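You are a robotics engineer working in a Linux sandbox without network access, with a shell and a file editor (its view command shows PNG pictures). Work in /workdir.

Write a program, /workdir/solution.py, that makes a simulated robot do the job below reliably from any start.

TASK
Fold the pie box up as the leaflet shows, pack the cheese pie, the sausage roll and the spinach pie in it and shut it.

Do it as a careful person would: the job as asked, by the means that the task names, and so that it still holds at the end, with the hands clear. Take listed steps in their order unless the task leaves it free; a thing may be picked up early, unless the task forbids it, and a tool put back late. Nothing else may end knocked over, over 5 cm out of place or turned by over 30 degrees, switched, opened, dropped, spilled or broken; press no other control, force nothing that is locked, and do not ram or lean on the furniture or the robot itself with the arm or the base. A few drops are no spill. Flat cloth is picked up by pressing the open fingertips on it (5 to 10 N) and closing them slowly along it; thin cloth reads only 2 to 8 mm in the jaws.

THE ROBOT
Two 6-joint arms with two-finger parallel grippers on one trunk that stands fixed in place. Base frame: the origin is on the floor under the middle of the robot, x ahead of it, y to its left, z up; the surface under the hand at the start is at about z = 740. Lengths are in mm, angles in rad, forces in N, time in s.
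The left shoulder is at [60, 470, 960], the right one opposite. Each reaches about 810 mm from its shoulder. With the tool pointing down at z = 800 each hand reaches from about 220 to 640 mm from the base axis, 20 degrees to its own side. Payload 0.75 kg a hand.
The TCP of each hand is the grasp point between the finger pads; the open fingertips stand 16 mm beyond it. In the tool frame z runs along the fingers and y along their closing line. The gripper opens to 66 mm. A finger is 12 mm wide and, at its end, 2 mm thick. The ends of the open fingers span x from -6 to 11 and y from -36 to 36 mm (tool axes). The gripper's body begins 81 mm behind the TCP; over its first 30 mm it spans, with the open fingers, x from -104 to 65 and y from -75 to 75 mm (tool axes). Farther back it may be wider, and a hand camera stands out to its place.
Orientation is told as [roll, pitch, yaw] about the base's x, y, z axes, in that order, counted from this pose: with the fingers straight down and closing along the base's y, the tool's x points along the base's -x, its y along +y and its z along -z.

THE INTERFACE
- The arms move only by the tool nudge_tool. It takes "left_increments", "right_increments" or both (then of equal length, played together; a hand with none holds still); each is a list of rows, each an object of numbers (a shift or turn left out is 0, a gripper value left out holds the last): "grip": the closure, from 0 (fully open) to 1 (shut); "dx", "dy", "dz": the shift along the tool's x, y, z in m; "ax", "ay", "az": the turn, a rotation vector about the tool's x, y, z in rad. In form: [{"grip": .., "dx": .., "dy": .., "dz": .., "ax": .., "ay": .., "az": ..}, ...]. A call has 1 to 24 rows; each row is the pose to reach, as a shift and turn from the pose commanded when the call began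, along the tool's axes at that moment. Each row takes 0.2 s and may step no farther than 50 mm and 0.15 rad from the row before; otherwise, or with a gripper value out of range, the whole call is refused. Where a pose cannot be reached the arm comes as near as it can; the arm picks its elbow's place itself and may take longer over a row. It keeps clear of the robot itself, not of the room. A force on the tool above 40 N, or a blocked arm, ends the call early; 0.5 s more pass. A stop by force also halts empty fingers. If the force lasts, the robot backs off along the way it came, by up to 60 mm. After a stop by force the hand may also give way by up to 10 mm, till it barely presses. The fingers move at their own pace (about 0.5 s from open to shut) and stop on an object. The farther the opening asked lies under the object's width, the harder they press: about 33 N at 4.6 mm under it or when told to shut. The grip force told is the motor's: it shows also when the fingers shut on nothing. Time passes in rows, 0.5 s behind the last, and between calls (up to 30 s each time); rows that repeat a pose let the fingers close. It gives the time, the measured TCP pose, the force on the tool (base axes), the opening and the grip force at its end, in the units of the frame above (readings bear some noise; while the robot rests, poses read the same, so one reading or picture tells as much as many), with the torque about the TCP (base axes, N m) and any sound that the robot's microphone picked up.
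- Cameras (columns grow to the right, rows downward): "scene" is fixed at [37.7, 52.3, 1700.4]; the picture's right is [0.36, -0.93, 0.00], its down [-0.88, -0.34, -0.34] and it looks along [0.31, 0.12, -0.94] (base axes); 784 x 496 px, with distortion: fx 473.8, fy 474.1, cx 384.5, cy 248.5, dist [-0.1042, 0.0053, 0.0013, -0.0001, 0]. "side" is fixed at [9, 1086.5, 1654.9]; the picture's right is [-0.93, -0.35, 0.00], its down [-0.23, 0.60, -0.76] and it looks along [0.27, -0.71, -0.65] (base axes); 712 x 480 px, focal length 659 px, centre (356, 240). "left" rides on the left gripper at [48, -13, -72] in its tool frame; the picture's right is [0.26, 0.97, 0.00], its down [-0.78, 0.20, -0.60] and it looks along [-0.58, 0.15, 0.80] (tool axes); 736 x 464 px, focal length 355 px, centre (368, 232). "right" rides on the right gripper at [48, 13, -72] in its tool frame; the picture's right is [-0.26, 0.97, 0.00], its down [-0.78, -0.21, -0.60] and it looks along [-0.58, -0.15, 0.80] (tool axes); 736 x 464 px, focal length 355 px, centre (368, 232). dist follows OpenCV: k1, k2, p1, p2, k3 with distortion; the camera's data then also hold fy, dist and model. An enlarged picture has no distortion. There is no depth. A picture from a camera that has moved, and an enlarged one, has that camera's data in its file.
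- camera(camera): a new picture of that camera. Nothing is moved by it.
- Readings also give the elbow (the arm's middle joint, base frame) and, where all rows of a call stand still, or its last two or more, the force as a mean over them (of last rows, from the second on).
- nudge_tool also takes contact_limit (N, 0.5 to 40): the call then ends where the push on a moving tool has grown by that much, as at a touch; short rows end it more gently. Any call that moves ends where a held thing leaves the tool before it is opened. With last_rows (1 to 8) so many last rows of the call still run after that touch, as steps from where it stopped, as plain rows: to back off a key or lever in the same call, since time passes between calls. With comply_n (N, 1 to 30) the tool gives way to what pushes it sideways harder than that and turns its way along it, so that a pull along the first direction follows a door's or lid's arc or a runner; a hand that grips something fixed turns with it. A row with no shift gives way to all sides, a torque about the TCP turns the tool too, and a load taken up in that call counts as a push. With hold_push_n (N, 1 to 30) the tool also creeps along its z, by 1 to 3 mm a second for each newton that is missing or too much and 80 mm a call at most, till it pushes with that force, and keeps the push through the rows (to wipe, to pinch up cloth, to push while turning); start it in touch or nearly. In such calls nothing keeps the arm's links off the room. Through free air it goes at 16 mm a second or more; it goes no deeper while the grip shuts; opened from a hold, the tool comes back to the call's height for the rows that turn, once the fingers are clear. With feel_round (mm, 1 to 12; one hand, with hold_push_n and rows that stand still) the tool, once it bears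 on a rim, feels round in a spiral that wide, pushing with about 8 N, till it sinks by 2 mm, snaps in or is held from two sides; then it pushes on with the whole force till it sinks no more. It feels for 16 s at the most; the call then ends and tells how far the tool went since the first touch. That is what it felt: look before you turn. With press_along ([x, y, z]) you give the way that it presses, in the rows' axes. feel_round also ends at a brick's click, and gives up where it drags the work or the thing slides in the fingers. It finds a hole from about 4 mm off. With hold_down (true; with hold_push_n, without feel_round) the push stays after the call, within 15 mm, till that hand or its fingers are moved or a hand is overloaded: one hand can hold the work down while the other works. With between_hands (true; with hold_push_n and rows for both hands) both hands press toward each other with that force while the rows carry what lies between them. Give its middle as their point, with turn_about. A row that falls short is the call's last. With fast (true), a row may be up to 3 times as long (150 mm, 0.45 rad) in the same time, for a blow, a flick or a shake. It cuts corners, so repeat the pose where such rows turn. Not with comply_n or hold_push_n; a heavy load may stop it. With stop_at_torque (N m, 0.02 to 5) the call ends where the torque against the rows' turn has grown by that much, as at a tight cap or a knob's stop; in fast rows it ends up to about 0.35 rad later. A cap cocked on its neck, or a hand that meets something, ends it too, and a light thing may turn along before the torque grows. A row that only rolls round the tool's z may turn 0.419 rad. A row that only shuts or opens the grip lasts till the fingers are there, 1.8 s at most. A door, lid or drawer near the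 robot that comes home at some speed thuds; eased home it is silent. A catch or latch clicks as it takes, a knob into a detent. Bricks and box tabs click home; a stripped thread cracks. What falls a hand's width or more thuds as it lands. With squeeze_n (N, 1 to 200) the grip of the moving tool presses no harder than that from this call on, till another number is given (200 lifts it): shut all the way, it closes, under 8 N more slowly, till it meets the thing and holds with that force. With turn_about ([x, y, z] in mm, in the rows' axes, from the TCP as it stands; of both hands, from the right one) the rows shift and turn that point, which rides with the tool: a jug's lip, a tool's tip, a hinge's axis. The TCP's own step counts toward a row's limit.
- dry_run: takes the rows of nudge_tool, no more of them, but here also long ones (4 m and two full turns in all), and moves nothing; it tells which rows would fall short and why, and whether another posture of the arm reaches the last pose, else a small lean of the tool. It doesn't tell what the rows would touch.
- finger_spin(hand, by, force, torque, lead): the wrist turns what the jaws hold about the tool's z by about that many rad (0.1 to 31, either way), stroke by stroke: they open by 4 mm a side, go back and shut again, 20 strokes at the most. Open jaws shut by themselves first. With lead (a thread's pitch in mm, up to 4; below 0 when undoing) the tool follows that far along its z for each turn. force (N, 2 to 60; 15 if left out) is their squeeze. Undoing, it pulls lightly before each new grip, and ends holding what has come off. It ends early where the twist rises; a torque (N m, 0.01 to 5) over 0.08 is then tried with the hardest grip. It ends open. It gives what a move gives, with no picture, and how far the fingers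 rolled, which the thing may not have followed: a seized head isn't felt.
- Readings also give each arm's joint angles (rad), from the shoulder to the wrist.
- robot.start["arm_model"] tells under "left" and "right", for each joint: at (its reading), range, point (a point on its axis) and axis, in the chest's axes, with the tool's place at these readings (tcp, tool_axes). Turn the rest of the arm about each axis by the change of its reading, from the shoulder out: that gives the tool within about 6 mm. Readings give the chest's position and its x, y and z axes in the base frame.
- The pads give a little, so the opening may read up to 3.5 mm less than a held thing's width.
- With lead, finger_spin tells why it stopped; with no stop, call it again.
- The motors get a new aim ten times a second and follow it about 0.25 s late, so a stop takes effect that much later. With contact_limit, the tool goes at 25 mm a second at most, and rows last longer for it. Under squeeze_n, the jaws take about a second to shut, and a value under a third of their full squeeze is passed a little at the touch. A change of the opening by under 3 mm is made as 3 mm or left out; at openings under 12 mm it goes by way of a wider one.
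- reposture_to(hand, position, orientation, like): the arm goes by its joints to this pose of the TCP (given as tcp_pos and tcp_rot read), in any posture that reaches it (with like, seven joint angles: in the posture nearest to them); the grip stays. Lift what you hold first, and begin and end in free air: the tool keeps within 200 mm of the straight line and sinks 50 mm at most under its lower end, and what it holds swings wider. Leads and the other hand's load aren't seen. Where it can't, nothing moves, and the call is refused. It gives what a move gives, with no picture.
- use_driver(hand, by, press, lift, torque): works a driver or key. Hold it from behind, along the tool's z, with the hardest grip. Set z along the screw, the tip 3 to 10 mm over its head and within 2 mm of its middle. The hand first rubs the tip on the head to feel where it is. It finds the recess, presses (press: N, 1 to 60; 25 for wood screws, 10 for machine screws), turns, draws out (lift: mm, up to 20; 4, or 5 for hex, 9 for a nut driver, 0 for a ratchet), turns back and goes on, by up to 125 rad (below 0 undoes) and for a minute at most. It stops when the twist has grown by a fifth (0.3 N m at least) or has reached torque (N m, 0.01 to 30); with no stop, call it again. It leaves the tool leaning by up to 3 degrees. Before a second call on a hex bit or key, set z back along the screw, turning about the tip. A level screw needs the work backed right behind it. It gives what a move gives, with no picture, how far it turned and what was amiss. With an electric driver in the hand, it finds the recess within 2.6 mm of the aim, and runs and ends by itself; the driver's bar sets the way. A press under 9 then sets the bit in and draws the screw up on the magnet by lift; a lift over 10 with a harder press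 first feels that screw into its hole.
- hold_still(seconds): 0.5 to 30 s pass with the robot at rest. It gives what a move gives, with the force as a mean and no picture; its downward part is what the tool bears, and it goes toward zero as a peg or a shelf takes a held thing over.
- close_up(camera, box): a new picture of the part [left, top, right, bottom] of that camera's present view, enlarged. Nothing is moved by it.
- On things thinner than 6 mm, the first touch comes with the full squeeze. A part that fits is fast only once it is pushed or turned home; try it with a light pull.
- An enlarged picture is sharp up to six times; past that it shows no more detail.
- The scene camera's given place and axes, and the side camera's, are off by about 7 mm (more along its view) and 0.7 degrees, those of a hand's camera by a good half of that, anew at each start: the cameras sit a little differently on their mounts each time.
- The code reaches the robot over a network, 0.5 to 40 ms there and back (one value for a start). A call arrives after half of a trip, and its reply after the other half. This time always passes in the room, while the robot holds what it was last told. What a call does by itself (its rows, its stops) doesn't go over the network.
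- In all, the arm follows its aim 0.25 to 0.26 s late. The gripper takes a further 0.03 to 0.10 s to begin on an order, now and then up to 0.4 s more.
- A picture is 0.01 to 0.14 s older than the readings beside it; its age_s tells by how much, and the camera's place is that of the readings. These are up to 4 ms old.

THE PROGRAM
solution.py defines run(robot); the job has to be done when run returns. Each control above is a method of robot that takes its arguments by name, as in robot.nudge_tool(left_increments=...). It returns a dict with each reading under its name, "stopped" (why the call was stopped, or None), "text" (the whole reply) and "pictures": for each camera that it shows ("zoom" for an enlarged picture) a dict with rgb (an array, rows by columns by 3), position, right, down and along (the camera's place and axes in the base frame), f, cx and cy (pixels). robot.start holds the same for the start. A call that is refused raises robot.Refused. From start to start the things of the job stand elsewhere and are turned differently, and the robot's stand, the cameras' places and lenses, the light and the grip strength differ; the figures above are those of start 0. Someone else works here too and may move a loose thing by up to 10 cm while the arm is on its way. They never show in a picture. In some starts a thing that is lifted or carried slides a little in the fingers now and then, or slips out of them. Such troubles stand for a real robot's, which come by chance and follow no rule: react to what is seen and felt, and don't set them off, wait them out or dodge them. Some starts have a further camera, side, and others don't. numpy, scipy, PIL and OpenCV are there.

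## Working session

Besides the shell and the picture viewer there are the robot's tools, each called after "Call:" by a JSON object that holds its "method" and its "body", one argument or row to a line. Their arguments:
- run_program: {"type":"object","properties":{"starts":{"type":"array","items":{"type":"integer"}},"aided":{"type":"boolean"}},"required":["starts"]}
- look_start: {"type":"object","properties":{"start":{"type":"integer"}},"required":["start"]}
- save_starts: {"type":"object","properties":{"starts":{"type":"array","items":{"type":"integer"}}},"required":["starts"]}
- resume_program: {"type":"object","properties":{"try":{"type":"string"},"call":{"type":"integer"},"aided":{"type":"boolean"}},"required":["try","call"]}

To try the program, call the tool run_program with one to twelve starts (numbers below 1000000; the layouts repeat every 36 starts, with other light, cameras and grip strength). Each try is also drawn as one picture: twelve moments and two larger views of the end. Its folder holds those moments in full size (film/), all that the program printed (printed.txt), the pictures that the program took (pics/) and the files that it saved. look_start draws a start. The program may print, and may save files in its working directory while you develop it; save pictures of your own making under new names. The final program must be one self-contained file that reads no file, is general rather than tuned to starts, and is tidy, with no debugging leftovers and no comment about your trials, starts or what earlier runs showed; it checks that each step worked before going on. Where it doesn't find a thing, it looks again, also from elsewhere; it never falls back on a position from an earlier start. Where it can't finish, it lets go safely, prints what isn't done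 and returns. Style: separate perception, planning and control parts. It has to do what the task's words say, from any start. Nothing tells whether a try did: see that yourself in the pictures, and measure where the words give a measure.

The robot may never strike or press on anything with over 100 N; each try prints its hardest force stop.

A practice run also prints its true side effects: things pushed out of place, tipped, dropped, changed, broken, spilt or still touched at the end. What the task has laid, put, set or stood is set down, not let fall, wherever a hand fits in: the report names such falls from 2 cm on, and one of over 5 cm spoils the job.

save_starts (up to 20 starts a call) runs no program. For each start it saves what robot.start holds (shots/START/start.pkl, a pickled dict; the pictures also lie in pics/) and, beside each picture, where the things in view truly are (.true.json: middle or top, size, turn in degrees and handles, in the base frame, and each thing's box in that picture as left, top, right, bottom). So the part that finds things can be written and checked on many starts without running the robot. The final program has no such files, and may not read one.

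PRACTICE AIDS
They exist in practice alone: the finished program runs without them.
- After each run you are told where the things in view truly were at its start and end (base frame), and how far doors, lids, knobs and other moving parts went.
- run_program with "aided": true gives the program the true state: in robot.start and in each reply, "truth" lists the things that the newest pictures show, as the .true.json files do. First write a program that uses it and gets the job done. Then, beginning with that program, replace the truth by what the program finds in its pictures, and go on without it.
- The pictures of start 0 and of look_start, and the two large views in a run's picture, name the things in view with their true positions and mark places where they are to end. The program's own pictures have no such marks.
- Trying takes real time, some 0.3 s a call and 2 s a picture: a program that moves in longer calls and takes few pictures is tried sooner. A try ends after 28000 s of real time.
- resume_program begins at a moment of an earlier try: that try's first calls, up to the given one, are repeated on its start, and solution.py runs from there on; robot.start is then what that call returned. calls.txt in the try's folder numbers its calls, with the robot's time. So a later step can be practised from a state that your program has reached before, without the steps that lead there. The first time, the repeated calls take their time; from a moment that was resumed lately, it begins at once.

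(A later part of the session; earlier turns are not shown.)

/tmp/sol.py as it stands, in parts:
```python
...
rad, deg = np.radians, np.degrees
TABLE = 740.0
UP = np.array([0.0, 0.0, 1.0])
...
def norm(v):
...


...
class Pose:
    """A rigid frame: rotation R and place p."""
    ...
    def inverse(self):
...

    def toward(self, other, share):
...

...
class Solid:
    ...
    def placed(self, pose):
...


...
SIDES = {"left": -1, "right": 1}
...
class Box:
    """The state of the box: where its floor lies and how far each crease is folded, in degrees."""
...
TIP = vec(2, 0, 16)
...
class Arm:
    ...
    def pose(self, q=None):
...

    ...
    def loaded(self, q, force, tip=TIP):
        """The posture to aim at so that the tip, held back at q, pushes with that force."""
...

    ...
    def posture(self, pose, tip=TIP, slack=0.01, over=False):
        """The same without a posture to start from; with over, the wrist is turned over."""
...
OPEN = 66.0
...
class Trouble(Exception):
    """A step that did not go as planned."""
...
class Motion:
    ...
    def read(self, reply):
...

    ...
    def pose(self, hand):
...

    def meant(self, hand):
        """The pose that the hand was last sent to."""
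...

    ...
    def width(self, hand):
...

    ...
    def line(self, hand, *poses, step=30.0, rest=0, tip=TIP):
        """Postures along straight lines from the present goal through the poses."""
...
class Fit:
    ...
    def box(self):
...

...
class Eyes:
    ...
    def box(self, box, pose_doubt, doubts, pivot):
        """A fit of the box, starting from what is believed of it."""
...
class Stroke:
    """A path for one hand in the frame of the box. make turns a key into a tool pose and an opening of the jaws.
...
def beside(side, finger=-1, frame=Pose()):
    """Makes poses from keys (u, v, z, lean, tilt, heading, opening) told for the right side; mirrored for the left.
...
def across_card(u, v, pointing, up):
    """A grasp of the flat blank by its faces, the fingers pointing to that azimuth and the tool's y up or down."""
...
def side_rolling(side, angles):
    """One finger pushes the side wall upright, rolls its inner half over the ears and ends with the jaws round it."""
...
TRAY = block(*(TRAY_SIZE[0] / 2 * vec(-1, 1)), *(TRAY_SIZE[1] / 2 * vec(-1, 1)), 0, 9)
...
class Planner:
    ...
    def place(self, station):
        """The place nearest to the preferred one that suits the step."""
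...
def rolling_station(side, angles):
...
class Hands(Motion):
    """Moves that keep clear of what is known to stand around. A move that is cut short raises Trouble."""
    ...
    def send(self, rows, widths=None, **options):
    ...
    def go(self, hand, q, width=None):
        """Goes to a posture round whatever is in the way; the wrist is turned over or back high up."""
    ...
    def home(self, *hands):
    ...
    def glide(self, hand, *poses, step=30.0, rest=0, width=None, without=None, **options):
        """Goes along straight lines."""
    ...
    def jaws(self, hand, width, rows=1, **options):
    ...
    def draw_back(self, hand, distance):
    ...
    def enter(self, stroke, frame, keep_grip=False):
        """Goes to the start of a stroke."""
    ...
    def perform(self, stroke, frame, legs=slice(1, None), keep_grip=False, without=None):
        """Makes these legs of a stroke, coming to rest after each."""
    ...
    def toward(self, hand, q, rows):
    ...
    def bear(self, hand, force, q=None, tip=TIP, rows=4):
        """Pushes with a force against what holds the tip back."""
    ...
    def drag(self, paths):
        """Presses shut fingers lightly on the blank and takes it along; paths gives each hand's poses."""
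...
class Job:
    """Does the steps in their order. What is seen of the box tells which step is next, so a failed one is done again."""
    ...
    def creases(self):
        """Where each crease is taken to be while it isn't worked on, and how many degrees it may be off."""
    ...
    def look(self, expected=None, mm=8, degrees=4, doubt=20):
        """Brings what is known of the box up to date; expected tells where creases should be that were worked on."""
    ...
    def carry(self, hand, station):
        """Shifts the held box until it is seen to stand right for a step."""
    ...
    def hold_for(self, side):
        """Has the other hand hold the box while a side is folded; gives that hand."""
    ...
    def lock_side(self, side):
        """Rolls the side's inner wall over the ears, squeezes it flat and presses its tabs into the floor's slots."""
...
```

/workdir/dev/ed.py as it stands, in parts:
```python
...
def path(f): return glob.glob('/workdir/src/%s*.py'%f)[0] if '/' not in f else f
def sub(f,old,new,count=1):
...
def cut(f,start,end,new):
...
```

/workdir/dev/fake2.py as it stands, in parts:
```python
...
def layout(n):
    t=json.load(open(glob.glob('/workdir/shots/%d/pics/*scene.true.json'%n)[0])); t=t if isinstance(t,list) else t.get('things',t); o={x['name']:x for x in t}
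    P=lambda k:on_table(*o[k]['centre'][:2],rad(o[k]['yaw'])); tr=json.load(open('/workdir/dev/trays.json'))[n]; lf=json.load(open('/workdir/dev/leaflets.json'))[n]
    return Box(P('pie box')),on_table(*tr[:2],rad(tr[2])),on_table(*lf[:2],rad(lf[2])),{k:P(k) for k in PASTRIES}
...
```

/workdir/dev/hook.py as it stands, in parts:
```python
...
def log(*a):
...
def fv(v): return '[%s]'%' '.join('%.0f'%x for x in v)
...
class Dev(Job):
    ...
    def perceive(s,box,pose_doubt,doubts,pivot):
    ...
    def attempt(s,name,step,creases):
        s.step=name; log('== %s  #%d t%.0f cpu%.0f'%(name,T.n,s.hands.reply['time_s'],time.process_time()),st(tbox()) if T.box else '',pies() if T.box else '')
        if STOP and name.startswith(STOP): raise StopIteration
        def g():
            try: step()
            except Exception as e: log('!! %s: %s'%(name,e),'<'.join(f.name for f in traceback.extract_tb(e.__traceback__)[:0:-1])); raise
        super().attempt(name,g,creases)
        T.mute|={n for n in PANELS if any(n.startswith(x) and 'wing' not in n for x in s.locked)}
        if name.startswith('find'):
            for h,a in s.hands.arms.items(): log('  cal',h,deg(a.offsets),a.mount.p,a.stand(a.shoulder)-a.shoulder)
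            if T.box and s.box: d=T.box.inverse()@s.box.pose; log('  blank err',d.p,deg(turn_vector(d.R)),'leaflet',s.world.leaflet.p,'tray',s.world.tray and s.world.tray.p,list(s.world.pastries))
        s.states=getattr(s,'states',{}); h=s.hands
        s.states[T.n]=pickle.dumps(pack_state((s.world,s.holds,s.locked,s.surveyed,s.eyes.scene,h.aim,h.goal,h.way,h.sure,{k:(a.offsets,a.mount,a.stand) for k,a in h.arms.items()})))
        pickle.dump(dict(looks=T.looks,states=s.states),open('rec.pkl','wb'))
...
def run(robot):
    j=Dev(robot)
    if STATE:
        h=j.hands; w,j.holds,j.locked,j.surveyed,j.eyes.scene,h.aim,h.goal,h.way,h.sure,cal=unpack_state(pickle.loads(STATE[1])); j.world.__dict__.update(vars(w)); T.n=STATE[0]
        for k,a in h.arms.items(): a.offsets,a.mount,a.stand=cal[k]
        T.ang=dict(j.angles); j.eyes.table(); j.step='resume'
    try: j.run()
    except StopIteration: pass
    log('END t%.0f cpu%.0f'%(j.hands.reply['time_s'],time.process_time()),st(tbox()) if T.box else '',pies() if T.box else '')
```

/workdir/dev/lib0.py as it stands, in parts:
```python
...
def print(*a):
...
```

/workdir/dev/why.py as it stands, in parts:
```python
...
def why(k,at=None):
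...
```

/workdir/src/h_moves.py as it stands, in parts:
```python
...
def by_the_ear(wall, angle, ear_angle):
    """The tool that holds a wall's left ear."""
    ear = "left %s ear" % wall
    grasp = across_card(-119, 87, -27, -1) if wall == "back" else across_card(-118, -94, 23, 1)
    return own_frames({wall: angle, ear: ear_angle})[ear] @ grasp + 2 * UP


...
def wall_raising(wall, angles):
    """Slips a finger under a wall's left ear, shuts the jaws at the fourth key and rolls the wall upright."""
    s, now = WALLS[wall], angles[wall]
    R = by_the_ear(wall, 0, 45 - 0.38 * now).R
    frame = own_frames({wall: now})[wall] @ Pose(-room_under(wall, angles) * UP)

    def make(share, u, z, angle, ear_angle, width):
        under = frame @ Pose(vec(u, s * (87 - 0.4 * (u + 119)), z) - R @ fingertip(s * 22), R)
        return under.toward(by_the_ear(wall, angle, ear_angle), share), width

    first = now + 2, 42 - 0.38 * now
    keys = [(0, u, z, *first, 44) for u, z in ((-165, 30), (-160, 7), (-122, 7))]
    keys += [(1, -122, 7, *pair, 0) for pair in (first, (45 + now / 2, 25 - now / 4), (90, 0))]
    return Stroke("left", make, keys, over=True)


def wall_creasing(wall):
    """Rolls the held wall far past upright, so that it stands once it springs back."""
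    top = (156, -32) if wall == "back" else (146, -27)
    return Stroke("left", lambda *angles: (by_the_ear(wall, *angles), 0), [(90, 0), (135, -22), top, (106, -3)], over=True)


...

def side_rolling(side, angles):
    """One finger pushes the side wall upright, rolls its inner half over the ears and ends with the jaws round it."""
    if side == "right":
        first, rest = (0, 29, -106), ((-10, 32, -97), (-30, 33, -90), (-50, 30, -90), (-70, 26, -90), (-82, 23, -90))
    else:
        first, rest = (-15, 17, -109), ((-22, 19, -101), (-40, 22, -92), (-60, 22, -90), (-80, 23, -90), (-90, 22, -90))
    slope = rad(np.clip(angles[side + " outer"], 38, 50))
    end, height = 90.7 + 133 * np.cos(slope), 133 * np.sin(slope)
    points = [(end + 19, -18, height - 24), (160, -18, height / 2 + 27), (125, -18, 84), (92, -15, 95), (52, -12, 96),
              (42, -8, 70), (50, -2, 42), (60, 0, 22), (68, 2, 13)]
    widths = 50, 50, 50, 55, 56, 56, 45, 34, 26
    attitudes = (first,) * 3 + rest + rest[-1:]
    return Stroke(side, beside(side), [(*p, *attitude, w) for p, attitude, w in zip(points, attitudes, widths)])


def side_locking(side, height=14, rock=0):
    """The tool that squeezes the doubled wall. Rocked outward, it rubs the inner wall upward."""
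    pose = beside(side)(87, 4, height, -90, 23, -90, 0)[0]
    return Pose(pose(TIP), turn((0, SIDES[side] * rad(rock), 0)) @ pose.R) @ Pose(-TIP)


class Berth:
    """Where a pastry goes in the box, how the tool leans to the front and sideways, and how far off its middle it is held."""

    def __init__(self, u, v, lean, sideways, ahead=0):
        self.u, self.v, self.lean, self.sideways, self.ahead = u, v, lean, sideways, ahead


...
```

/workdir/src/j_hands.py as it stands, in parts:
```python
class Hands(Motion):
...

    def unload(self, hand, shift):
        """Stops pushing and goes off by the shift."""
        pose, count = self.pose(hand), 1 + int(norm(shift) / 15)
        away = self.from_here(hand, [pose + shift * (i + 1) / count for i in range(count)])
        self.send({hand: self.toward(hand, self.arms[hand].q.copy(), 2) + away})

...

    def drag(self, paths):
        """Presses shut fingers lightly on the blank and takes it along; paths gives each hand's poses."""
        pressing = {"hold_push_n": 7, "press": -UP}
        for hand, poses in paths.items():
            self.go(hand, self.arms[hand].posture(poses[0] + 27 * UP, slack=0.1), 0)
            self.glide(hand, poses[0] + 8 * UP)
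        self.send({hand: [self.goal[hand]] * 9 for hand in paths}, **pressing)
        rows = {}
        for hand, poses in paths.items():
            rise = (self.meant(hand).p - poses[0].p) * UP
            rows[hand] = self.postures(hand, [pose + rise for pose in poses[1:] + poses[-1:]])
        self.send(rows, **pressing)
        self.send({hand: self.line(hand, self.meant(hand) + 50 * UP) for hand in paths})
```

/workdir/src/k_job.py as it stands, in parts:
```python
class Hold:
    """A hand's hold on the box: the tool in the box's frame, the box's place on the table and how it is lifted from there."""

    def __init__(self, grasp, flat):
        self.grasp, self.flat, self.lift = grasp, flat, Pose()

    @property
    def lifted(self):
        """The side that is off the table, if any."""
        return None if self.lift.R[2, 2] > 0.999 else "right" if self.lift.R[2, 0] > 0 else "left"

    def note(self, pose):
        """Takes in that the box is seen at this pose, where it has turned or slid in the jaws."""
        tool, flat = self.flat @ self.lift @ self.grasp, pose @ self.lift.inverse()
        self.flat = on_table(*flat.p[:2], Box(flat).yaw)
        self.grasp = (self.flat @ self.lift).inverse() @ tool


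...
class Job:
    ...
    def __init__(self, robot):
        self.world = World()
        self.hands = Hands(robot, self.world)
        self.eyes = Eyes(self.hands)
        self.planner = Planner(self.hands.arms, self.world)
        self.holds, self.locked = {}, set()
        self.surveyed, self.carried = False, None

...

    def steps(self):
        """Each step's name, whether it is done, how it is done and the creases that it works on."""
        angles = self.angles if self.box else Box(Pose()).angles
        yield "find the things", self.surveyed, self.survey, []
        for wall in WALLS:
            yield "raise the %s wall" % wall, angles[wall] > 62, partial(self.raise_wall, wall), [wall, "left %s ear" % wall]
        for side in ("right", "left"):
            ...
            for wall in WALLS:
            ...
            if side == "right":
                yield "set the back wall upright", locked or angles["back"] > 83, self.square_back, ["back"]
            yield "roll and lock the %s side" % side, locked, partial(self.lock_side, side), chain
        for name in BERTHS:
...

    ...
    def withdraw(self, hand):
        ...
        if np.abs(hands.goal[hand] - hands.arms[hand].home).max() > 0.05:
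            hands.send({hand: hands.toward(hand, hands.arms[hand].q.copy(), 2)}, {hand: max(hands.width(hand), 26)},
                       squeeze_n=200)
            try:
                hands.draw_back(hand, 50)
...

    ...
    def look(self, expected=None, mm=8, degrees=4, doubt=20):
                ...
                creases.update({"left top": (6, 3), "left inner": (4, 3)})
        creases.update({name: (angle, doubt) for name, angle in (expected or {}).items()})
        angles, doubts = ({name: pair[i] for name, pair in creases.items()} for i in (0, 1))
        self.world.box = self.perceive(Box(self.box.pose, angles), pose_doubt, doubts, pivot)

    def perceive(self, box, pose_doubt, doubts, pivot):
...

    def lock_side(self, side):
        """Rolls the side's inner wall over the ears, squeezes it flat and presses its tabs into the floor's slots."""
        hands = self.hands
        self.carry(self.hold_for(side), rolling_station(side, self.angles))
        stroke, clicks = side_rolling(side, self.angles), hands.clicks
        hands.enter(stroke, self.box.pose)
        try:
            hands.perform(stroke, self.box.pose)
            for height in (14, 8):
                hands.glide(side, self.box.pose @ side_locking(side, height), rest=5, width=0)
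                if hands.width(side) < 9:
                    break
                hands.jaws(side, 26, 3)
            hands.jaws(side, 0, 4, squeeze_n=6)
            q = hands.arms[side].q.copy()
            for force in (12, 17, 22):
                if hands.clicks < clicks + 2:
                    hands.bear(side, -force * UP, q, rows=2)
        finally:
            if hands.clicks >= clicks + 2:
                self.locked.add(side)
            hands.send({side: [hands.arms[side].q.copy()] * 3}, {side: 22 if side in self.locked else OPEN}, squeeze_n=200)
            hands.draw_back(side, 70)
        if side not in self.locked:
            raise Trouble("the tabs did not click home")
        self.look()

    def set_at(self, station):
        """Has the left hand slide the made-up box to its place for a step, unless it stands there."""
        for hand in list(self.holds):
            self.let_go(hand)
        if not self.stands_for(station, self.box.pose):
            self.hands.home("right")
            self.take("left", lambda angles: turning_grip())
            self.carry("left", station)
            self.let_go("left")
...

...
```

```bash
cd /workdir && cat > /tmp/e.py <<'E'
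import sys; sys.path.insert(0,'/workdir/dev')
from ed import *
cut('h_moves','def side_rolling','class Berth','''def side_rolling(side, angles):
    """One finger pushes the side wall upright, rolls its inner half over the ears and ends with the jaws round it.

    A wall that has been rolled before is curled, or stands doubled already, and is met accordingly.
    """
    if side == "right":
        turns = (0, 29, -106), (-10, 32, -97), (-30, 33, -90), (-50, 30, -90), (-70, 26, -90), (-82, 23, -90)
    else:
        turns = (-15, 17, -109), (-22, 19, -101), (-40, 22, -92), (-60, 22, -90), (-80, 23, -90), (-90, 22, -90)
    slope = rad(np.clip(angles[side + " outer"], 38, 50))
    end, height = 90.7 + 133 * np.cos(slope), 133 * np.sin(slope)
    inward = [(42, -8, 70, 3, 56), (50, -2, 42, 4, 45), (60, 0, 22, 5, 34)]
    if angles[side + " top"] < 30:
        keys = [(end + 19, -18, height - 24, 0, 50), (160, -18, height / 2 + 27, 0, 50), (125, -18, 84, 0, 50),
                (92, -15, 95, 1, 55), (52, -12, 96, 2, 56)] + inward
    elif angles[side + " outer"] < 75:
        keys = [(135, -15, 95, 0, 40), (112, -15, 64, 0, 45), (85, -14, 69, 1, 52), (58, -12, 71, 2, 56)] + inward
    else:
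        keys = [(68, 2, 90, 5, 36)]
    return Stroke(side, beside(side), [(u, v, z, *turns[i], width) for u, v, z, i, width in keys + [(68, 2, 13, 5, 26)]])


def side_locking(side, height):
    return beside(side)(87, 4, height, -90, 23, -90, 0)[0]


''')
sub('h_moves','across_card(-119, 87, -27, -1) if wall == "back" else across_card(-118, -94, 23, 1)','across_card(-114, 87, -27, -1) if wall == "back" else across_card(-116, -94, 23, 1)')
sub('h_moves','s * (87 - 0.4 * (u + 119))','s * (87 - 0.4 * (u + 117))')
sub('h_moves','((-165, 30), (-160, 7), (-122, 7))','((-165, 30), (-160, 7), (-118, 7))')
sub('h_moves','(1, -122, 7, *pair, 0)','(1, -118, 7, *pair, 0)')
sub('h_moves','(156, -32) if wall','(160, -31) if wall')
cut('k_job','    def lock_side','    def set_at','''    def lock_side(self, side):
        """Rolls the side's inner wall over the ears, squeezes it flat and presses its tabs into the floor's slots."""
        hands = self.hands
        self.carry(self.hold_for(side), rolling_station(side, self.angles))
        stroke, clicks = side_rolling(side, self.angles), hands.clicks
        hands.enter(stroke, self.box.pose)
        try:
            hands.perform(stroke, self.box.pose)
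            self.double_wall(side)
            for squeeze, push in ((6, 15), (10, 24), (15, 32)):
                if self.tabs[side] + hands.clicks - clicks < 2:
                    hands.jaws(side, 14, 2)
                    hands.glide(side, self.box.pose @ side_locking(side, 40), rest=1)
                    hands.jaws(side, 0, 6, squeeze_n=squeeze)
                    hands.bear(side, -push * UP)
                    hands.ease_off(side, 14)
        finally:
            self.tabs[side] += hands.clicks - clicks
            hands.ease_off(side, 22 if hands.width(side) < 18 else OPEN)
            hands.glide(side, hands.meant(side) @ Pose((0, 0, -self.box.pose.inverse()(hands.meant(side).p)[2] + -0)), step=20)
        if side not in self.locked:
            raise Trouble("the tabs did not click home")
        self.look()

    def double_wall(self, side):
        """Squeezes the inner wall against the outer one, low down, since its tabs must scrape over the floor."""
        hands = self.hands
        for height in (14, 8, 8):
            hands.glide(side, self.box.pose @ side_locking(side, height), rest=5, width=0)
            if hands.width(side) < 9:
                return
            hands.jaws(side, 26, 3)
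        raise Trouble("the inner wall does not go home")

''')
sub('k_job','''hands.glide(side, hands.meant(side) @ Pose((0, 0, -self.box.pose.inverse()(hands.meant(side).p)[2] + -0)), step=20)''','''hands.draw_back(side, np.clip(TABLE + 115 - hands.meant(side).p[2], 30, 95))''')
sub('k_job','self.holds, self.locked = {}, set()','self.holds, self.tabs = {}, Counter()')
sub('k_job','''    def steps(self):''','''    @property
    def locked(self):
        """The sides both of whose tabs have been heard to click home."""
        return [side for side in SIDES if self.tabs[side] >= 2]

    def steps(self):''')
sub('k_job','''locked or angles["back"] > 83, self.square_back''','''angles["right top"] > 30 or angles["back"] > 82, self.square_back''')
sub('j_hands','''    def unload(self''','''    def ease_off(self, hand, width):
        """Stops pushing and opens the jaws to that width."""
        self.send({hand: self.toward(hand, self.arms[hand].q.copy(), 3)}, {hand: width}, squeeze_n=200)

    def unload(self''')
sub('k_job','''            hands.send({hand: hands.toward(hand, hands.arms[hand].q.copy(), 2)}, {hand: max(hands.width(hand), 26)},
                       squeeze_n=200)
''','''            hands.ease_off(hand, max(hands.width(hand), 26))
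''')
sub('k_job','''        creases.update({name: (angle, doubt) for name, angle in (expected or {}).items()})
        angles, doubts = ({name: pair[i] for name, pair in creases.items()} for i in (0, 1))
        self.world.box = self.perceive(Box(self.box.pose, angles), pose_doubt, doubts, pivot)
''','''        creases.update({name: (angle, doubt) for name, angle in (expected or {}).items()})
        angles, doubts = ({name: pair[i] for name, pair in creases.items()} for i in (0, 1))
        self.world.box = self.perceive(Box(self.box.pose, angles), pose_doubt, doubts, pivot)
''')
sub('dev/hook.py','s.holds,s.locked,s.surveyed','s.holds,dict(s.tabs),s.surveyed')
sub('dev/hook.py','w,j.holds,j.locked,j.surveyed','w,j.holds,tabs,j.surveyed')
sub('dev/hook.py','T.n=STATE[0]','T.n=STATE[0]; j.tabs.update(tabs if isinstance(tabs,dict) else dict.fromkeys(tabs,2))')
E
python3 /tmp/e.py; ./st 64:9,17,1,5,8,18 'raise the back wall' 1 | grep -v 'LBE\|BW' | cut -c1-150
```

```text
064_start1
== raise the back wall  #36 t79 cpu6 box(371,172,-96)
 #62 l[-109 86 5] w66 F[-5 3 4] box(371,171,-95) 
 #67 r[138 92 53] w0 F[-5 5 -2] box(371,171,-95) 
 #78 l[-113 92 24] w1 F[0 6 -0] box(369,173,-96) 
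 #83 l[-121 61 33] w1 F[2 -5 2] box(406,198,-107) 
064_start17
== raise the back wall  #31 t63 cpu7 box(318,54,-116)
 #41 l[-222 -37 1] w0 F[4 2 16] r[155 4 1] w0 F[6 -2 6] box(308,141,-102)
 #42 l[-227 -43 45] w0 F[-0 3 -2] r[156 3 51] w0 F[1 0 -3] box(308,142,-102)
 #56 l[-205 -5 1] w0 F[3 6 8] r[178 3 1] w0 F[8 -2 9] box(301,167,-98)
 #92 l[-119 87 25] w1 F[1 4 -2] box(299,163,-99) 
064_start18
== raise the back wall  #31 t63 cpu6 box(402,286,-104)
 #41 l[-187 -18 3] w0 F[-5 7 9] r[202 -4 0] w0 F[-5 4 6] box(357,247,-98)
 #42 l[-183 -24 49] w0 F[-0 4 -3] r[209 -11 31] w0 F[-3 1 -3] box(353,243,-98)
  look #81 v2 ag0.82/453 0.7s d[0 -2 2] r[2 -1 0] RFE-4
064_start5
== raise the back wall  #31 t64 cpu6 box(319,163,-57)
 #40 l[-201 -6 4] w0 F[-2 1 10] r[190 -3 2] w0 F[2 -9 10] box(320,164,-57)
 #41 l[-198 15 4] w0 F[-2 -5 6] r[191 -22 2] w0 F[1 7 8] box(315,181,-76)
 #42 l[-197 18 56] w0 F[0 -1 -3] r[187 -40 35] w0 F[-2 2 -3] box(311,180,-77)
 #61 l[-119 80 5] w66 F[-18 -5 20] box(311,181,-77)
 #83 l[-120 53 33] w1 F[1 -6 4] box(425,196,-107) 
064_start8
== raise the back wall  #36 t80 cpu6 box(362,20,-126)
 #45 l[-194 0 3] w0 F[-0 -6 9] r[200 -2 2] w0 F[4 -0 6] box(363,20,-126)
 #46 l[-210 -35 3] w0 F[2 7 9] r[173 4 3] w0 F[8 -2 7] box(351,148,-105)
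 #47 l[-215 -41 46] w0 F[0 2 -2] r[172 2 55] w0 F[-2 1 -3] box(350,148,-104)
 #61 l[-201 -13 3] w0 F[0 5 6] r[186 5 3] w0 F[9 -3 8] box(340,176,-99)
 #71 r[124 87 2] w0 F[4 -4 3] box(340,177,-99)
 #86 r[142 90 52] w0 F[-5 4 -2] box(340,178,-99) 
064_start9
== raise the back wall  #31 t64 cpu6 box(384,315,-69)
 #42 l[-194 -71 2] w0 F[-6 0 20] r[207 -54 -1] w0 F[-3 7 6] box(359,302,-76)
 #43 l[-192 -71 53] w0 F[0 3 -2] r[207 -67 28] w0 F[-4 4 -3] box(355,300,-77)
 #57 l[-197 -6 3] w0 F[-6 4 8] r[192 -51 -0] w0 F[-2 6 6] box(326,288,-84)
 #58 l[-192 -14 52] w0 F[-1 1 -3] r[191 -71 33] w0 F[-5 3 -2] box(323,287,-85)
 #72 l[-196 -5 4] w0 F[-4 3 8] r[192 -34 -0] w0 F[-3 5 5] box(305,282,-89)
 #73 l[-192 -11 53] w0 F[-1 1 -3] r[194 -52 37] w0 F[-5 4 -2] box(302,281,-90)
 #87 l[-198 -7 4] w0 F[-4 3 4] r[192 -19 -0] w0 F[-3 6 3] box(295,280,-92)
 #88 l[-194 -9 54] w0 F[-0 1 -2] r[194 -35 41] w0 F[-5 2 -2] box(293,280,-92)
 #102 l[-195 -4 4] w0 F[-3 4 5] r[192 -14 -2] w0 F[-5 5 2] box(289,280,-93)
 #103 l[-195 -7 55] w0 F[-0 2 -1] r[192 -21 43] w0 F[-6 3 -3] box(288,279,-93)
!! raise the back wall: the blank does not slide to its place slide<raise_wall
```

```bash
cd /workdir && cat > /tmp/e.py <<'E'
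import sys; sys.path.insert(0,'/workdir/dev')
from ed import *
cut('j_hands','    def drag(self',None,'''    def drag(self, paths, push=10):
        """Presses shut fingers on the blank and takes it along, leading by its friction; paths gives each hand's poses."""
        pressing = {"hold_push_n": push, "press": -UP}
        for hand, poses in paths.items():
            self.go(hand, self.arms[hand].posture(poses[0] + 27 * UP, slack=0.1), 0)
            self.glide(hand, poses[0] + 8 * UP)
        self.send({hand: [self.goal[hand]] * 9 for hand in paths}, **pressing)
        rows = {}
        for hand, poses in paths.items():
            rise = (self.meant(hand).p - poses[0].p) * UP
            postures = self.postures(hand, [pose + rise for pose in poses[1:]])
            steps = np.diff([pose(TIP) for pose in poses], axis=0)
            pulls = [0.6 * push * step / max(norm(step), 2.0) for step in steps]
            rows[hand] = [self.arms[hand].loaded(q, pull) for q, pull in zip(postures, pulls)]
            rows[hand] += [rows[hand][-1], postures[-1], postures[-1]]
        self.send(rows, **pressing)
        self.send({hand: self.line(hand, self.meant(hand) + 50 * UP) for hand in paths})
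''')
E
python3 /tmp/e.py; cat > /tmp/x.py <<'E'
_sl=Job.slide
def _slide(s,st):
    _sl(s,st); log('goal',fv(s.planner.place(st).p),deg(Box(s.planner.place(st)).yaw)); raise StopIteration
Job.slide=_slide
_dr=Hands.drag
def _drag(s,paths):
    B=s.world.box.pose; log('  drag',{h:(fv(B.inverse()(p[0](TIP))),fv(p[-1](TIP)-p[0](TIP))) for h,p in paths.items()}); _dr(s,paths)
Hands.drag=_drag
E
./mk with=/tmp/x.py; ./lg 64:9 | grep -v '^  look' | cut -c1-170; python3 dev/why.py 9 'roll left'; python3 dev/why.py 9 'roll left' 405 230 -80;  python3 dev/why.py 9 'roll left' 420 200 -72
```

```text
runs/064_start9
== find the things  #0 t0 cpu1 box(384,315,-69)  
  cal left [-0.3 -0.4 -0.   1.3  1.2  2.1] [-3.8  6.5 -0.1] [-0.7  2.2  0.8]
  cal right [-0.5  0.   0.   4.8 -1.1 -0. ] [ 1.8 -0.8  1.9] [ 0.2 -2.  -1.1]
  blank err [-4.4 -3.5  0. ] [0.  0.  0.2] leaflet [679.3 315.9 740. ] tray [449. -54. 740.] ['cheese pie', 'sausage roll', 'spinach pie']
== raise the back wall  #31 t64 cpu6 box(384,315,-69)  
!! raise the back wall: the blank does not slide to its place slide<raise_wall
== raise the back wall  #115 t158 cpu16 box(288,279,-93)  
== raise the front wall  #187 t278 cpu23 box(406,251,-123) BW=86 LBE=4 RBE=-20 
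== fold the right back ear in  #265 t388 cpu30 box(425,235,-112) FW=85 BW=80 LBE=4 RBE=-7 
== fold the right front ear in  #287 t427 cpu33 box(387,158,-101) z39 tilt15 FW=89 BW=66 LBE=4 LT=7 LI=6 RBE=94 
== raise the right side  #299 t450 cpu34 box(387,157,-102) z39 tilt15 FW=88 BW=66 LBE=4 LT=6 LI=6 RFE=88 RBE=94 
== set the back wall upright  #317 t487 cpu37 box(376,139,-92) z31 tilt12 FW=88 BW=66 LBE=4 LT=5 LI=5 RFE=88 RBE=94 RO=49 
== roll and lock the right side  #341 t539 cpu61 box(358,149,-84) FW=85 BW=86 RFE=88 RBE=89 RO=47 
== fold the left back ear in  #365 t576 cpu62 box(359,148,-85) FW=90 BW=87 
== fold the left front ear in  #387 t622 cpu71 box(361,149,-84) FW=90 BW=88 LBE=91 
== raise the left side  #399 t645 cpu72 box(361,149,-84) FW=90 BW=88 LFE=92 LBE=91 
== roll and lock the left side  #418 t683 cpu74 box(372,154,-89) z20 tilt11 FW=90 BW=88 LFE=92 LBE=91 LO=50 
!! roll and lock the left side: there is no room for the box place<shift<carry<lock_side
== roll and lock the left side  #429 t714 cpu88 box(372,154,-89) FW=90 BW=88 LFE=92 LBE=91 LO=49 
!! roll and lock the left side: there is no room for the box place<stands_for<carry<lock_side
END t748 cpu102 box(373,154,-89) FW=90 BW=88 LFE=92 LBE=91 LO=49 
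roll left 405.0 150.0 -72.0 leeway [-3]
roll left 405.0 230.0 -80.0 leeway [35]
     left j5:0 NONE . j5:13 . j4:3 j4:13 . j4:17
     right NONE NONE
roll left 420.0 200.0 -72.0 leeway [13]
     left j5:17 . . . j4:20 . . . .
     right NONE NONE
```

Call:
{"method": "run_program", "body": {
  "starts": [9,5,17],
  "aided": true
}}

```text
start 9: the program ran to its end; ended at 133 s after 89 calls; force stops 0; side effects: none; picture: runs/067_start9/film.png
truly, at the start (base frame, mm): pie box middle [384.0, 315.0, 741.0], turned -69.0 degrees; cheese pie middle [409.0, -136.0, 754.0], turned -29.0 degrees; pie box inside top [387.0, 316.0, 742.0], turned -69.0 degrees; sausage roll middle [452.0, -59.0, 755.0], turned -29.0 degrees; spinach pie middle [495.0, 18.0, 754.0], turned -29.0 degrees; pie box back wall middle [468.0, 347.0, 741.0], turned to -0.0 degrees (shut 90.0, open 0.0); pie box right back ear middle [507.0, 240.0, 741.0], turned to 0.0 degrees (shut 90.0, open 0.0); pie box right outer wall middle [428.0, 200.0, 741.0], turned to -0.0 degrees (shut 90.0, open 0.0); pie box front wall middle [299.0, 282.0, 741.0], turned to 0.0 degrees (shut 90.0, open 0.0); pie box right wall top middle [440.0, 168.0, 741.0], turned to 0.0 degrees (shut 90.0, open 0.0); pie box lid middle [552.0, 379.0, 741.0], turned to -0.0 degrees (shut 90.0, open 0.0); pie box left back ear middle [426.0, 453.0, 741.0], turned to 0.0 degrees (shut 90.0, open 0.0); pie box left outer wall middle [340.0, 429.0, 741.0], turned to -0.0 degrees (shut 90.0, open 0.0); pie box right front ear middle [341.0, 176.0, 741.0], turned to -0.0 degrees (shut 90.0, open 0.0); pie box right lid wing middle [591.0, 280.0, 741.0], turned to 0.0 degrees (shut 90.0, open 0.0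); pie box right inner wall middle [452.0, 136.0, 741.0], turned to 0.0 degrees (shut 90.0, open 0.0)
truly, at the end (base frame, mm): pie box middle [281.0, 279.0, 741.0], turned -95.0 degrees; cheese pie middle [409.0, -136.0, 754.0], turned -29.0 degrees; pie box inside top [285.0, 279.0, 742.0], turned -95.0 degrees; sausage roll middle [452.0, -59.0, 755.0], turned -29.0 degrees; spinach pie middle [495.0, 18.0, 754.0], turned -29.0 degrees; pie box right inner wall middle [263.0, 89.0, 741.0], turned to 0.1 degrees (shut 90.0, open 0.0); pie box left inner wall middle [298.0, 469.0, 741.0], turned to 0.2 degrees (shut 90.0, open 0.0); pie box right wall top middle [266.0, 122.0, 741.0], turned to -0.1 degrees (shut 90.0, open 0.0); pie box left wall top middle [295.0, 436.0, 741.0], turned to -0.2 degrees (shut 90.0, open 0.0); pie box right outer wall middle [270.0, 157.0, 741.0], turned to -0.0 degrees (shut 90.0, open 0.0); pie box left outer wall middle [292.0, 402.0, 741.0], turned to 0.0 degrees (shut 90.0, open 0.0); pie box right front ear middle [182.0, 173.0, 741.0], turned to 0.1 degrees (shut 90.0, open 0.0); pie box right back ear middle [359.0, 157.0, 741.0], turned to 0.1 degrees (shut 90.0, open 0.0); pie box left back ear middle [380.0, 385.0, 741.0], turned to 0.1 degrees (shut 90.0, open 0.0); pie box left front ear middle [203.0, 401.0, 741.0], turned to 0.1 degrees (shut 90.0, open 0.0); pie box right lid wing middle [451.0, 156.0, 741.0], turned to 0.1 degrees (shut 90.0, open 0.0)
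truly, parts that move: pie box back wall turns from 90 (shut) to 0 (open) degrees: -0 at the start, -0 to -0 on the way, -0 at the end; pie box right back ear turns from 90 (shut) to 0 (open) degrees: 0 at the start, 0 to 0.1 on the way, 0.1 at the end; pie box right outer wall turns from 90 (shut) to 0 (open) degrees: -0 at the start, -0.1 to 0.1 on the way, -0 at the end; pie box front wall turns from 90 (shut) to 0 (open) degrees: 0 at the start, 0 to 0 on the way, 0 at the end; pie box right wall top turns from 90 (shut) to 0 (open) degrees: 0 at the start, -0.2 to 0 on the way, -0.1 at the end; pie box lid turns from 90 (shut) to 0 (open) degrees: -0 at the start, -0 to -0 on the way, -0 at the end; pie box left back ear turns from 90 (shut) to 0 (open) degrees: 0 at the start, 0 to 0.1 on the way, 0.1 at the end; pie box left outer wall turns from 90 (shut) to 0 (open) degrees: -0 at the start, -0.1 to -0 on the way, 0 at the end

start 5: the program ran to its end; ended at 86 s after 44 calls; force stops 0; side effects: none; picture: runs/067_start5/film.png
truly, at the start (base frame, mm): pie box middle [319.0, 163.0, 741.0], turned -57.0 degrees; cheese pie middle [290.0, -148.0, 754.0], turned -124.0 degrees; pie box inside top [322.0, 165.0, 742.0], turned -57.0 degrees; sausage roll middle [363.0, -197.0, 755.0], turned -124.0 degrees; spinach pie middle [436.0, -247.0, 754.0], turned -124.0 degrees; pastry tray middle [363.0, -197.0, 744.0], turned -124.0 degrees; pie box front wall middle [243.0, 114.0, 741.0], turned to 0.0 degrees (shut 90.0, open 0.0); pie box right front ear middle [307.0, 19.0, 741.0], turned to -0.0 degrees (shut 90.0, open 0.0); pie box right outer wall middle [386.0, 60.0, 741.0], turned to -0.0 degrees (shut 90.0, open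 0.0); pie box left front ear middle [182.0, 211.0, 741.0], turned to -0.0 degrees (shut 90.0, open 0.0); pie box left outer wall middle [252.0, 266.0, 741.0], turned to -0.0 degrees (shut 90.0, open 0.0); pie box back wall middle [395.0, 212.0, 741.0], turned to -0.0 degrees (shut 90.0, open 0.0); pie box right wall top middle [405.0, 31.0, 741.0], turned to 0.0 degrees (shut 90.0, open 0.0); pie box right inner wall middle [423.0, 3.0, 741.0], turned to 0.0 degrees (shut 90.0, open 0.0); pie box left wall top middle [233.0, 295.0, 741.0], turned to 0.0 degrees (shut 90.0, open 0.0); pie box right back ear middle [456.0, 116.0, 741.0], turned to 0.0 degrees (shut 90.0, open 0.0)
truly, at the end (base frame, mm): pie box middle [308.0, 177.0, 741.0], turned -79.0 degrees; cheese pie middle [290.0, -148.0, 754.0], turned -124.0 degrees; pie box inside top [312.0, 178.0, 742.0], turned -79.0 degrees; sausage roll middle [363.0, -197.0, 755.0], turned -124.0 degrees; spinach pie middle [436.0, -247.0, 754.0], turned -124.0 degrees; pie box right inner wall middle [345.0, -10.0, 741.0], turned to 0.2 degrees (shut 90.0, open 0.0); pie box right wall top middle [338.0, 23.0, 741.0], turned to -0.1 degrees (shut 90.0, open 0.0); pie box left inner wall middle [271.0, 365.0, 741.0], turned to 0.1 degrees (shut 90.0, open 0.0); pie box left wall top middle [278.0, 332.0, 741.0], turned to -0.1 degrees (shut 90.0, open 0.0); pie box right outer wall middle [332.0, 56.0, 741.0], turned to 0.0 degrees (shut 90.0, open 0.0); pie box left outer wall middle [284.0, 298.0, 741.0], turned to 0.0 degrees (shut 90.0, open 0.0); pie box right front ear middle [243.0, 48.0, 741.0], turned to 0.0 degrees (shut 90.0, open 0.0); pie box left back ear middle [373.0, 307.0, 741.0], turned to 0.3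 degrees (shut 90.0, open 0.0); pie box right back ear middle [417.0, 82.0, 741.0], turned to 0.0 degrees (shut 90.0, open 0.0); pie box left front ear middle [199.0, 272.0, 741.0], turned to 0.0 degrees (shut 90.0, open 0.0); pastry tray middle [363.0, -197.0, 744.0], turned -124.0 degrees
truly, parts that move: pie box front wall turns from 90 (shut) to 0 (open) degrees: 0 at the start, 0 to 0 on the way, 0 at the end; pie box right front ear turns from 90 (shut) to 0 (open) degrees: -0 at the start, -0 to -0 on the way, 0 at the end; pie box right outer wall turns from 90 (shut) to 0 (open) degrees: -0 at the start, -0 to -0 on the way, 0 at the end; pie box left front ear turns from 90 (shut) to 0 (open) degrees: -0 at the start, -0 to -0 on the way, 0 at the end; pie box left outer wall turns from 90 (shut) to 0 (open) degrees: -0 at the start, -0 to -0 on the way, 0 at the end; pie box back wall turns from 90 (shut) to 0 (open) degrees: -0 at the start, -0 to -0 on the way, -0 at the end; pie box right wall top turns from 90 (shut) to 0 (open) degrees: 0 at the start, -0.2 to 0 on the way, -0.1 at the end; pie box right inner wall turns from 90 (shut) to 0 (open) degrees: 0 at the start, 0 to 0.3 on the way, 0.2 at the end

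start 17: the program ran to its end; ended at 85 s after 44 calls; force stops 0; side effects: none; picture: runs/067_start17/film.png
truly, at the start (base frame, mm): pie box middle [318.0, 54.0, 741.0], turned -116.0 degrees; cheese pie middle [270.0, -235.0, 755.0], turned -105.0 degrees; pie box inside top [322.0, 52.0, 742.0], turned -116.0 degrees; sausage roll middle [355.0, -258.0, 756.0], turned -105.0 degrees; spinach pie middle [440.0, -280.0, 755.0], turned -105.0 degrees; pie box back wall middle [399.0, 13.0, 741.0], turned to 0.0 degrees (shut 90.0, open 0.0); pastry tray middle [355.0, -257.0, 745.0], turned -105.0 degrees; pie box right back ear middle [347.0, -89.0, 741.0], turned to 0.0 degrees (shut 90.0, open 0.0); pie box right outer wall middle [264.0, -57.0, 741.0], turned to 0.1 degrees (shut 90.0, open 0.0); pie box left back ear middle [449.0, 116.0, 741.0], turned to 0.0 degrees (shut 90.0, open 0.0); pie box front wall middle [238.0, 94.0, 741.0], turned to -0.0 degrees (shut 90.0, open 0.0); pie box lid middle [479.0, -27.0, 741.0], turned to 0.0 degrees (shut 90.0, open 0.0); pie box left outer wall middle [373.0, 164.0, 741.0], turned to -0.0 degrees (shut 90.0, open 0.0); pie box right wall top middle [248.0, -87.0, 741.0], turned to -0.1 degrees (shut 90.0, open 0.0); pie box right front ear middle [188.0, -9.0, 741.0], turned to -0.0 degrees (shut 90.0, open 0.0); pie box right lid wing middle [433.0, -123.0, 741.0], turned to 0.0 degrees (shut 90.0, open 0.0)
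truly, at the end (base frame, mm): pie box middle [307.0, 144.0, 741.0], turned -101.0 degrees; cheese pie middle [283.0, -208.0, 754.0], turned -112.0 degrees; pie box inside top [311.0, 143.0, 742.0], turned -101.0 degrees; sausage roll middle [365.0, -241.0, 755.0], turned -112.0 degrees; spinach pie middle [447.0, -273.0, 754.0], turned -112.0 degrees; pie box right wall top middle [277.0, -11.0, 741.0], turned to -0.3 degrees (shut 90.0, open 0.0); pie box right inner wall middle [270.0, -44.0, 741.0], turned to 0.3 degrees (shut 90.0, open 0.0); pie box right outer wall middle [283.0, 23.0, 741.0], turned to 0.0 degrees (shut 90.0, open 0.0); pie box left inner wall middle [343.0, 331.0, 741.0], turned to 0.0 degrees (shut 90.0, open 0.0); pie box left wall top middle [337.0, 298.0, 741.0], turned to -0.0 degrees (shut 90.0, open 0.0); pie box right back ear middle [372.0, 15.0, 741.0], turned to 0.1 degrees (shut 90.0, open 0.0); pie box right front ear middle [198.0, 49.0, 741.0], turned to 0.1 degrees (shut 90.0, open 0.0); pie box left outer wall middle [330.0, 265.0, 741.0], turned to 0.0 degrees (shut 90.0, open 0.0); pie box left front ear middle [242.0, 273.0, 741.0], turned to 0.0 degrees (shut 90.0, open 0.0); pie box left back ear middle [416.0, 239.0, 741.0], turned to 0.0 degrees (shut 90.0, open 0.0); pie box back wall middle [396.0, 127.0, 741.0], turned to -0.0 degrees (shut 90.0, open 0.0)
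truly, parts that move: pie box back wall turns from 90 (shut) to 0 (open) degrees: 0 at the start, 0 to 0 on the way, -0 at the end; pie box right back ear turns from 90 (shut) to 0 (open) degrees: 0 at the start, 0 to 0.1 on the way, 0.1 at the end; pie box right outer wall turns from 90 (shut) to 0 (open) degrees: 0.1 at the start, -0 to 0.1 on the way, 0 at the end; pie box left back ear turns from 90 (shut) to 0 (open) degrees: 0 at the start, 0 to 0 on the way, 0 at the end; pie box front wall turns from 90 (shut) to 0 (open) degrees: -0 at the start, -0 to -0 on the way, -0 at the end; pie box lid turns from 90 (shut) to 0 (open) degrees: 0 at the start, 0 to 0 on the way, 0 at the end; pie box left outer wall turns from 90 (shut) to 0 (open) degrees: -0 at the start, -0 to -0 on the way, 0 at the end; pie box right wall top turns from 90 (shut) to 0 (open) degrees: -0.1 at the start, -0.3 to -0.1 on the way, -0.3 at the end
```

```bash
cd /workdir && V=1 ./lg 67 | grep -v '^  cal\|^  blank\|^  look\|== find\|^    #1 ' | cut -c1-170
```

```text
runs/067_start17
== raise the back wall  #31 t64 cpu8 box(318,54,-116)  
  drag {'left': ('[-195 -0 3]', '[-89 147 0]'), 'right': ('[195 -0 3]', '[47 106 0]')}
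    #41 t84 l[-223 -29 1] w0 F[-1 1 13] r[151 4 2] w0 F[-5 4 12] box(308,146,-101)  
    #42 t85 l[-226 -38 47] w0 F[-0 1 -2] r[158 1 45] w0 F[-2 1 -2] box(307,144,-101)  
goal [297 185 740] -96.00000000000001
!! raise the back wall:  _slide<raise_wall
END t85 cpu10 box(307,144,-101)  
runs/067_start5
== raise the back wall  #31 t65 cpu7 box(319,163,-57)  
  drag {'left': ('[-195 -0 3]', '[76 50 0]'), 'right': ('[195 -0 3]', '[-106 -12 0]')}
    #40 t81 l[-202 -7 4] w0 F[-4 1 12] r[192 -4 0] w0 F[3 -10 10] box(320,165,-57)  
    #41 t85 l[-198 19 3] w0 F[0 6 10] r[182 -20 1] w0 F[3 -1 13] box(309,180,-79)  
    #42 t86 l[-201 15 55] w0 F[0 1 -2] r[187 -27 33] w0 F[-2 3 -3] box(308,177,-79)  
goal [297 185 740] -96.00000000000001
!! raise the back wall:  _slide<raise_wall
END t86 cpu10 box(308,177,-79)  
runs/067_start9
== raise the back wall  #31 t64 cpu8 box(384,315,-69)  
  drag {'left': ('[-195 0 3]', '[-7 -4 0]'), 'right': ('[208 -38 3]', '[-83 -18 0]')}
    #42 t88 l[-181 -29 3] w0 F[-2 -0 18] r[200 -59 -2] w0 F[1 -3 7] box(349,311,-77)  
    #43 t89 l[-184 -32 53] w0 F[1 2 -2] r[209 -61 28] w0 F[-6 5 -3] box(349,308,-77)  
  drag {'left': ('[-195 -0 3]', '[-4 -17 0]'), 'right': ('[195 0 3]', '[-103 -27 -0]')}
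    #57 t106 l[-187 -11 3] w0 F[2 -3 10] r[187 -34 -2] w0 F[2 -1 9] box(315,293,-87)  
    #58 t107 l[-192 -9 52] w0 F[-0 3 -2] r[196 -37 26] w0 F[-4 3 -2] box(314,290,-87)  
  drag {'left': ('[-195 0 3]', '[-5 -12 0]'), 'right': ('[195 0 3]', '[-68 -10 -0]')}
    #71 t120 l[-189 -10 4] w0 F[2 -4 12] r[186 -25 -0] w0 F[2 -1 6] box(288,281,-94)  
    #72 t121 l[-193 -4 52] w0 F[1 1 -3] r[193 -25 33] w0 F[-6 3 -3] box(287,279,-93)  
  drag {'left': ('[-195 -0 3]', '[-0 -1 0]'), 'right': ('[195 0 3]', '[-20 0 -0]')}
    #86 t132 l[-196 -8 3] w0 F[-1 -3 9] r[186 -19 -1] w0 F[3 -3 6] box(280,280,-96)  
    #87 t133 l[-197 -7 56] w0 F[-1 -0 -3] r[193 -13 36] w0 F[-7 2 -3] box(281,279,-95)  
goal [273 281 740] -96.00000000000001
!! raise the back wall:  _slide<raise_wall
END t133 cpu16 box(281,279,-95)  
```

```bash
cd /workdir && cat > /tmp/t.py <<'E'
import sys; sys.argv=['x','9','quiet']; exec(open('/workdir/dev/why.py').read())
for at in [(369,150,-72),(357,162,-72),(345,162,-76),(369,162,-80),(381,174,-76),(393,186,-72),(345,150,-68),(333,150,-72)]: why('roll left',at)
E
python3 /tmp/t.py
```

```text
roll left 369 150 -72 leeway [-2]
     left . . . . . . .deck/housing:8 .deck/housing:4 .deck/housing:1
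roll left 357 162 -72 leeway [13]
     left .deck/minus finger:14 . . . j4:18 . .deck/housing:-3 .deck/housing:-4 .deck/housing:-6
roll left 345 162 -76 leeway [22]
     left . . . . j4:15 . .deck/housing:-5 .deck/housing:-13 .deck/housing:-14
roll left 369 162 -80 leeway [6]
     left j5:10 . . . j4:17 j4:19 .deck/housing:10 .deck/housing:9 .deck/housing:8
roll left 381 174 -76 leeway [1]
     left j5:18 . . . j4:17 . . .deck/housing:14 .deck/housing:14
     right . j1:0
roll left 393 186 -72 leeway [11]
     left . . . . j4:17 . . . .
     right j2:0 NONE
roll left 345 150 -68 leeway [12]
     left j4:15deck/minus finger:-1 j4:13deck/minus finger:6 . . . . .deck/housing:-5 .deck/housing:-16 .deck/housing:-15
roll left 333 150 -72 leeway [23]
     left .deck/minus finger:2 j4:17deck/minus finger:8 . . . . .deck/housing:-5 .deck/housing:-20 .deck/housing:-24
     right . .deck/housing:14
```

```bash
cd /workdir && sed -n '60,100p' dev/fake2.py; cat > /tmp/t.py <<'E'
import sys; sys.argv=['x']; exec(open('/workdir/dev/fake2.py').read())
for n in range(20):
    b,t,l,p=layout(n); c=TRAY.placed(t).points
    print(n,'blank %4.0f %4.0f %5.0f'%(*b.pose.p[:2],deg(b.yaw)),' tray %4.0f %4.0f %4.0f ymax %4.0f'%(*t.p[:2],deg(Box(t).yaw),c[:,1].max()),' leaf %4.0f %4.0f %3.0f'%(*l.p[:2],deg(Box(l).yaw)))
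E
python3 /tmp/t.py
```

```text
def layout(n):
    t=json.load(open(glob.glob('/workdir/shots/%d/pics/*scene.true.json'%n)[0])); t=t if isinstance(t,list) else t.get('things',t); o={x['name']:x for x in t}
    P=lambda k:on_table(*o[k]['centre'][:2],rad(o[k]['yaw'])); tr=json.load(open('/workdir/dev/trays.json'))[n]; lf=json.load(open('/workdir/dev/leaflets.json'))[n]
    return Box(P('pie box')),on_table(*tr[:2],rad(tr[2])),on_table(*lf[:2],rad(lf[2])),{k:P(k) for k in PASTRIES}
print_=print
if __name__=='__main__':
  for n in map(int,sys.argv[1:]):
    print=lambda *a:None
    j=J(Fake(pickle.load(open('/workdir/shots/%d/start.pkl'%n,'rb')))); j.lay=layout(n); t=time.time(); j.run(); print_(n,*j.o,'t%.0f cpu%.0f'%(j.hands.reply['time_s'],time.time()-t),flush=True)
0 blank  322  276   -76  tray  388  -57  -78 ymax   41  leaf  616  244   0
1 blank  371  172   -96  tray  455 -255   54 ymax -116  leaf  665  168  -2
2 blank  310  160  -111  tray  382 -193 -175 ymax  -47  leaf  622  118   0
3 blank  343  175   -70  tray  381 -159 -163 ymax   -5  leaf  669  214  -3
4 blank  361  217   -76  tray  408 -161  -85 ymax  -79  leaf  652  130  -1
5 blank  319  163   -57  tray  363 -197 -124 ymax  -61  leaf  618  150   0
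6 blank  361  111   -65  tray  455 -234  106 ymax -128  leaf  655  102  -2
7 blank  301  275  -129  tray  408 -107   88 ymax  -32  leaf  609  224  -2
8 blank  362   20  -126  tray  514 -311   78 ymax -213  leaf  652   74   0
9 blank  384  315   -69  tray  452  -59  -29 ymax   97  leaf  675  252  -2
10 blank  351   91   -82  tray  388 -267 -109 ymax -155  leaf  649   32  -4
11 blank  345  310   -81  tray  450 -110  -70 ymax    4  leaf  664  254   0
12 blank  372   92   -66  tray  422 -263 -169 ymax -112  leaf  658  120  -0
13 blank  361  277   -72  tray  354 -155  161 ymax    0  leaf  662  228  -1
14 blank  307  180   -98  tray  459 -136 -114 ymax  -15  leaf  606  378   1
15 blank  361  146   -85  tray  409 -246   73 ymax -138  leaf  664  120   1
16 blank  308  130   -88  tray  363 -268 -101 ymax -173  leaf  607   74  -2
17 blank  318   54  -116  tray  355 -257 -105 ymax -153  leaf  619  112   2
18 blank  402  286  -104  tray  447  -64  -70 ymax   50  leaf  712  236   0
19 blank  295  202   -95  tray  443  -72  -75 ymax   32  leaf  618  294  -2
```

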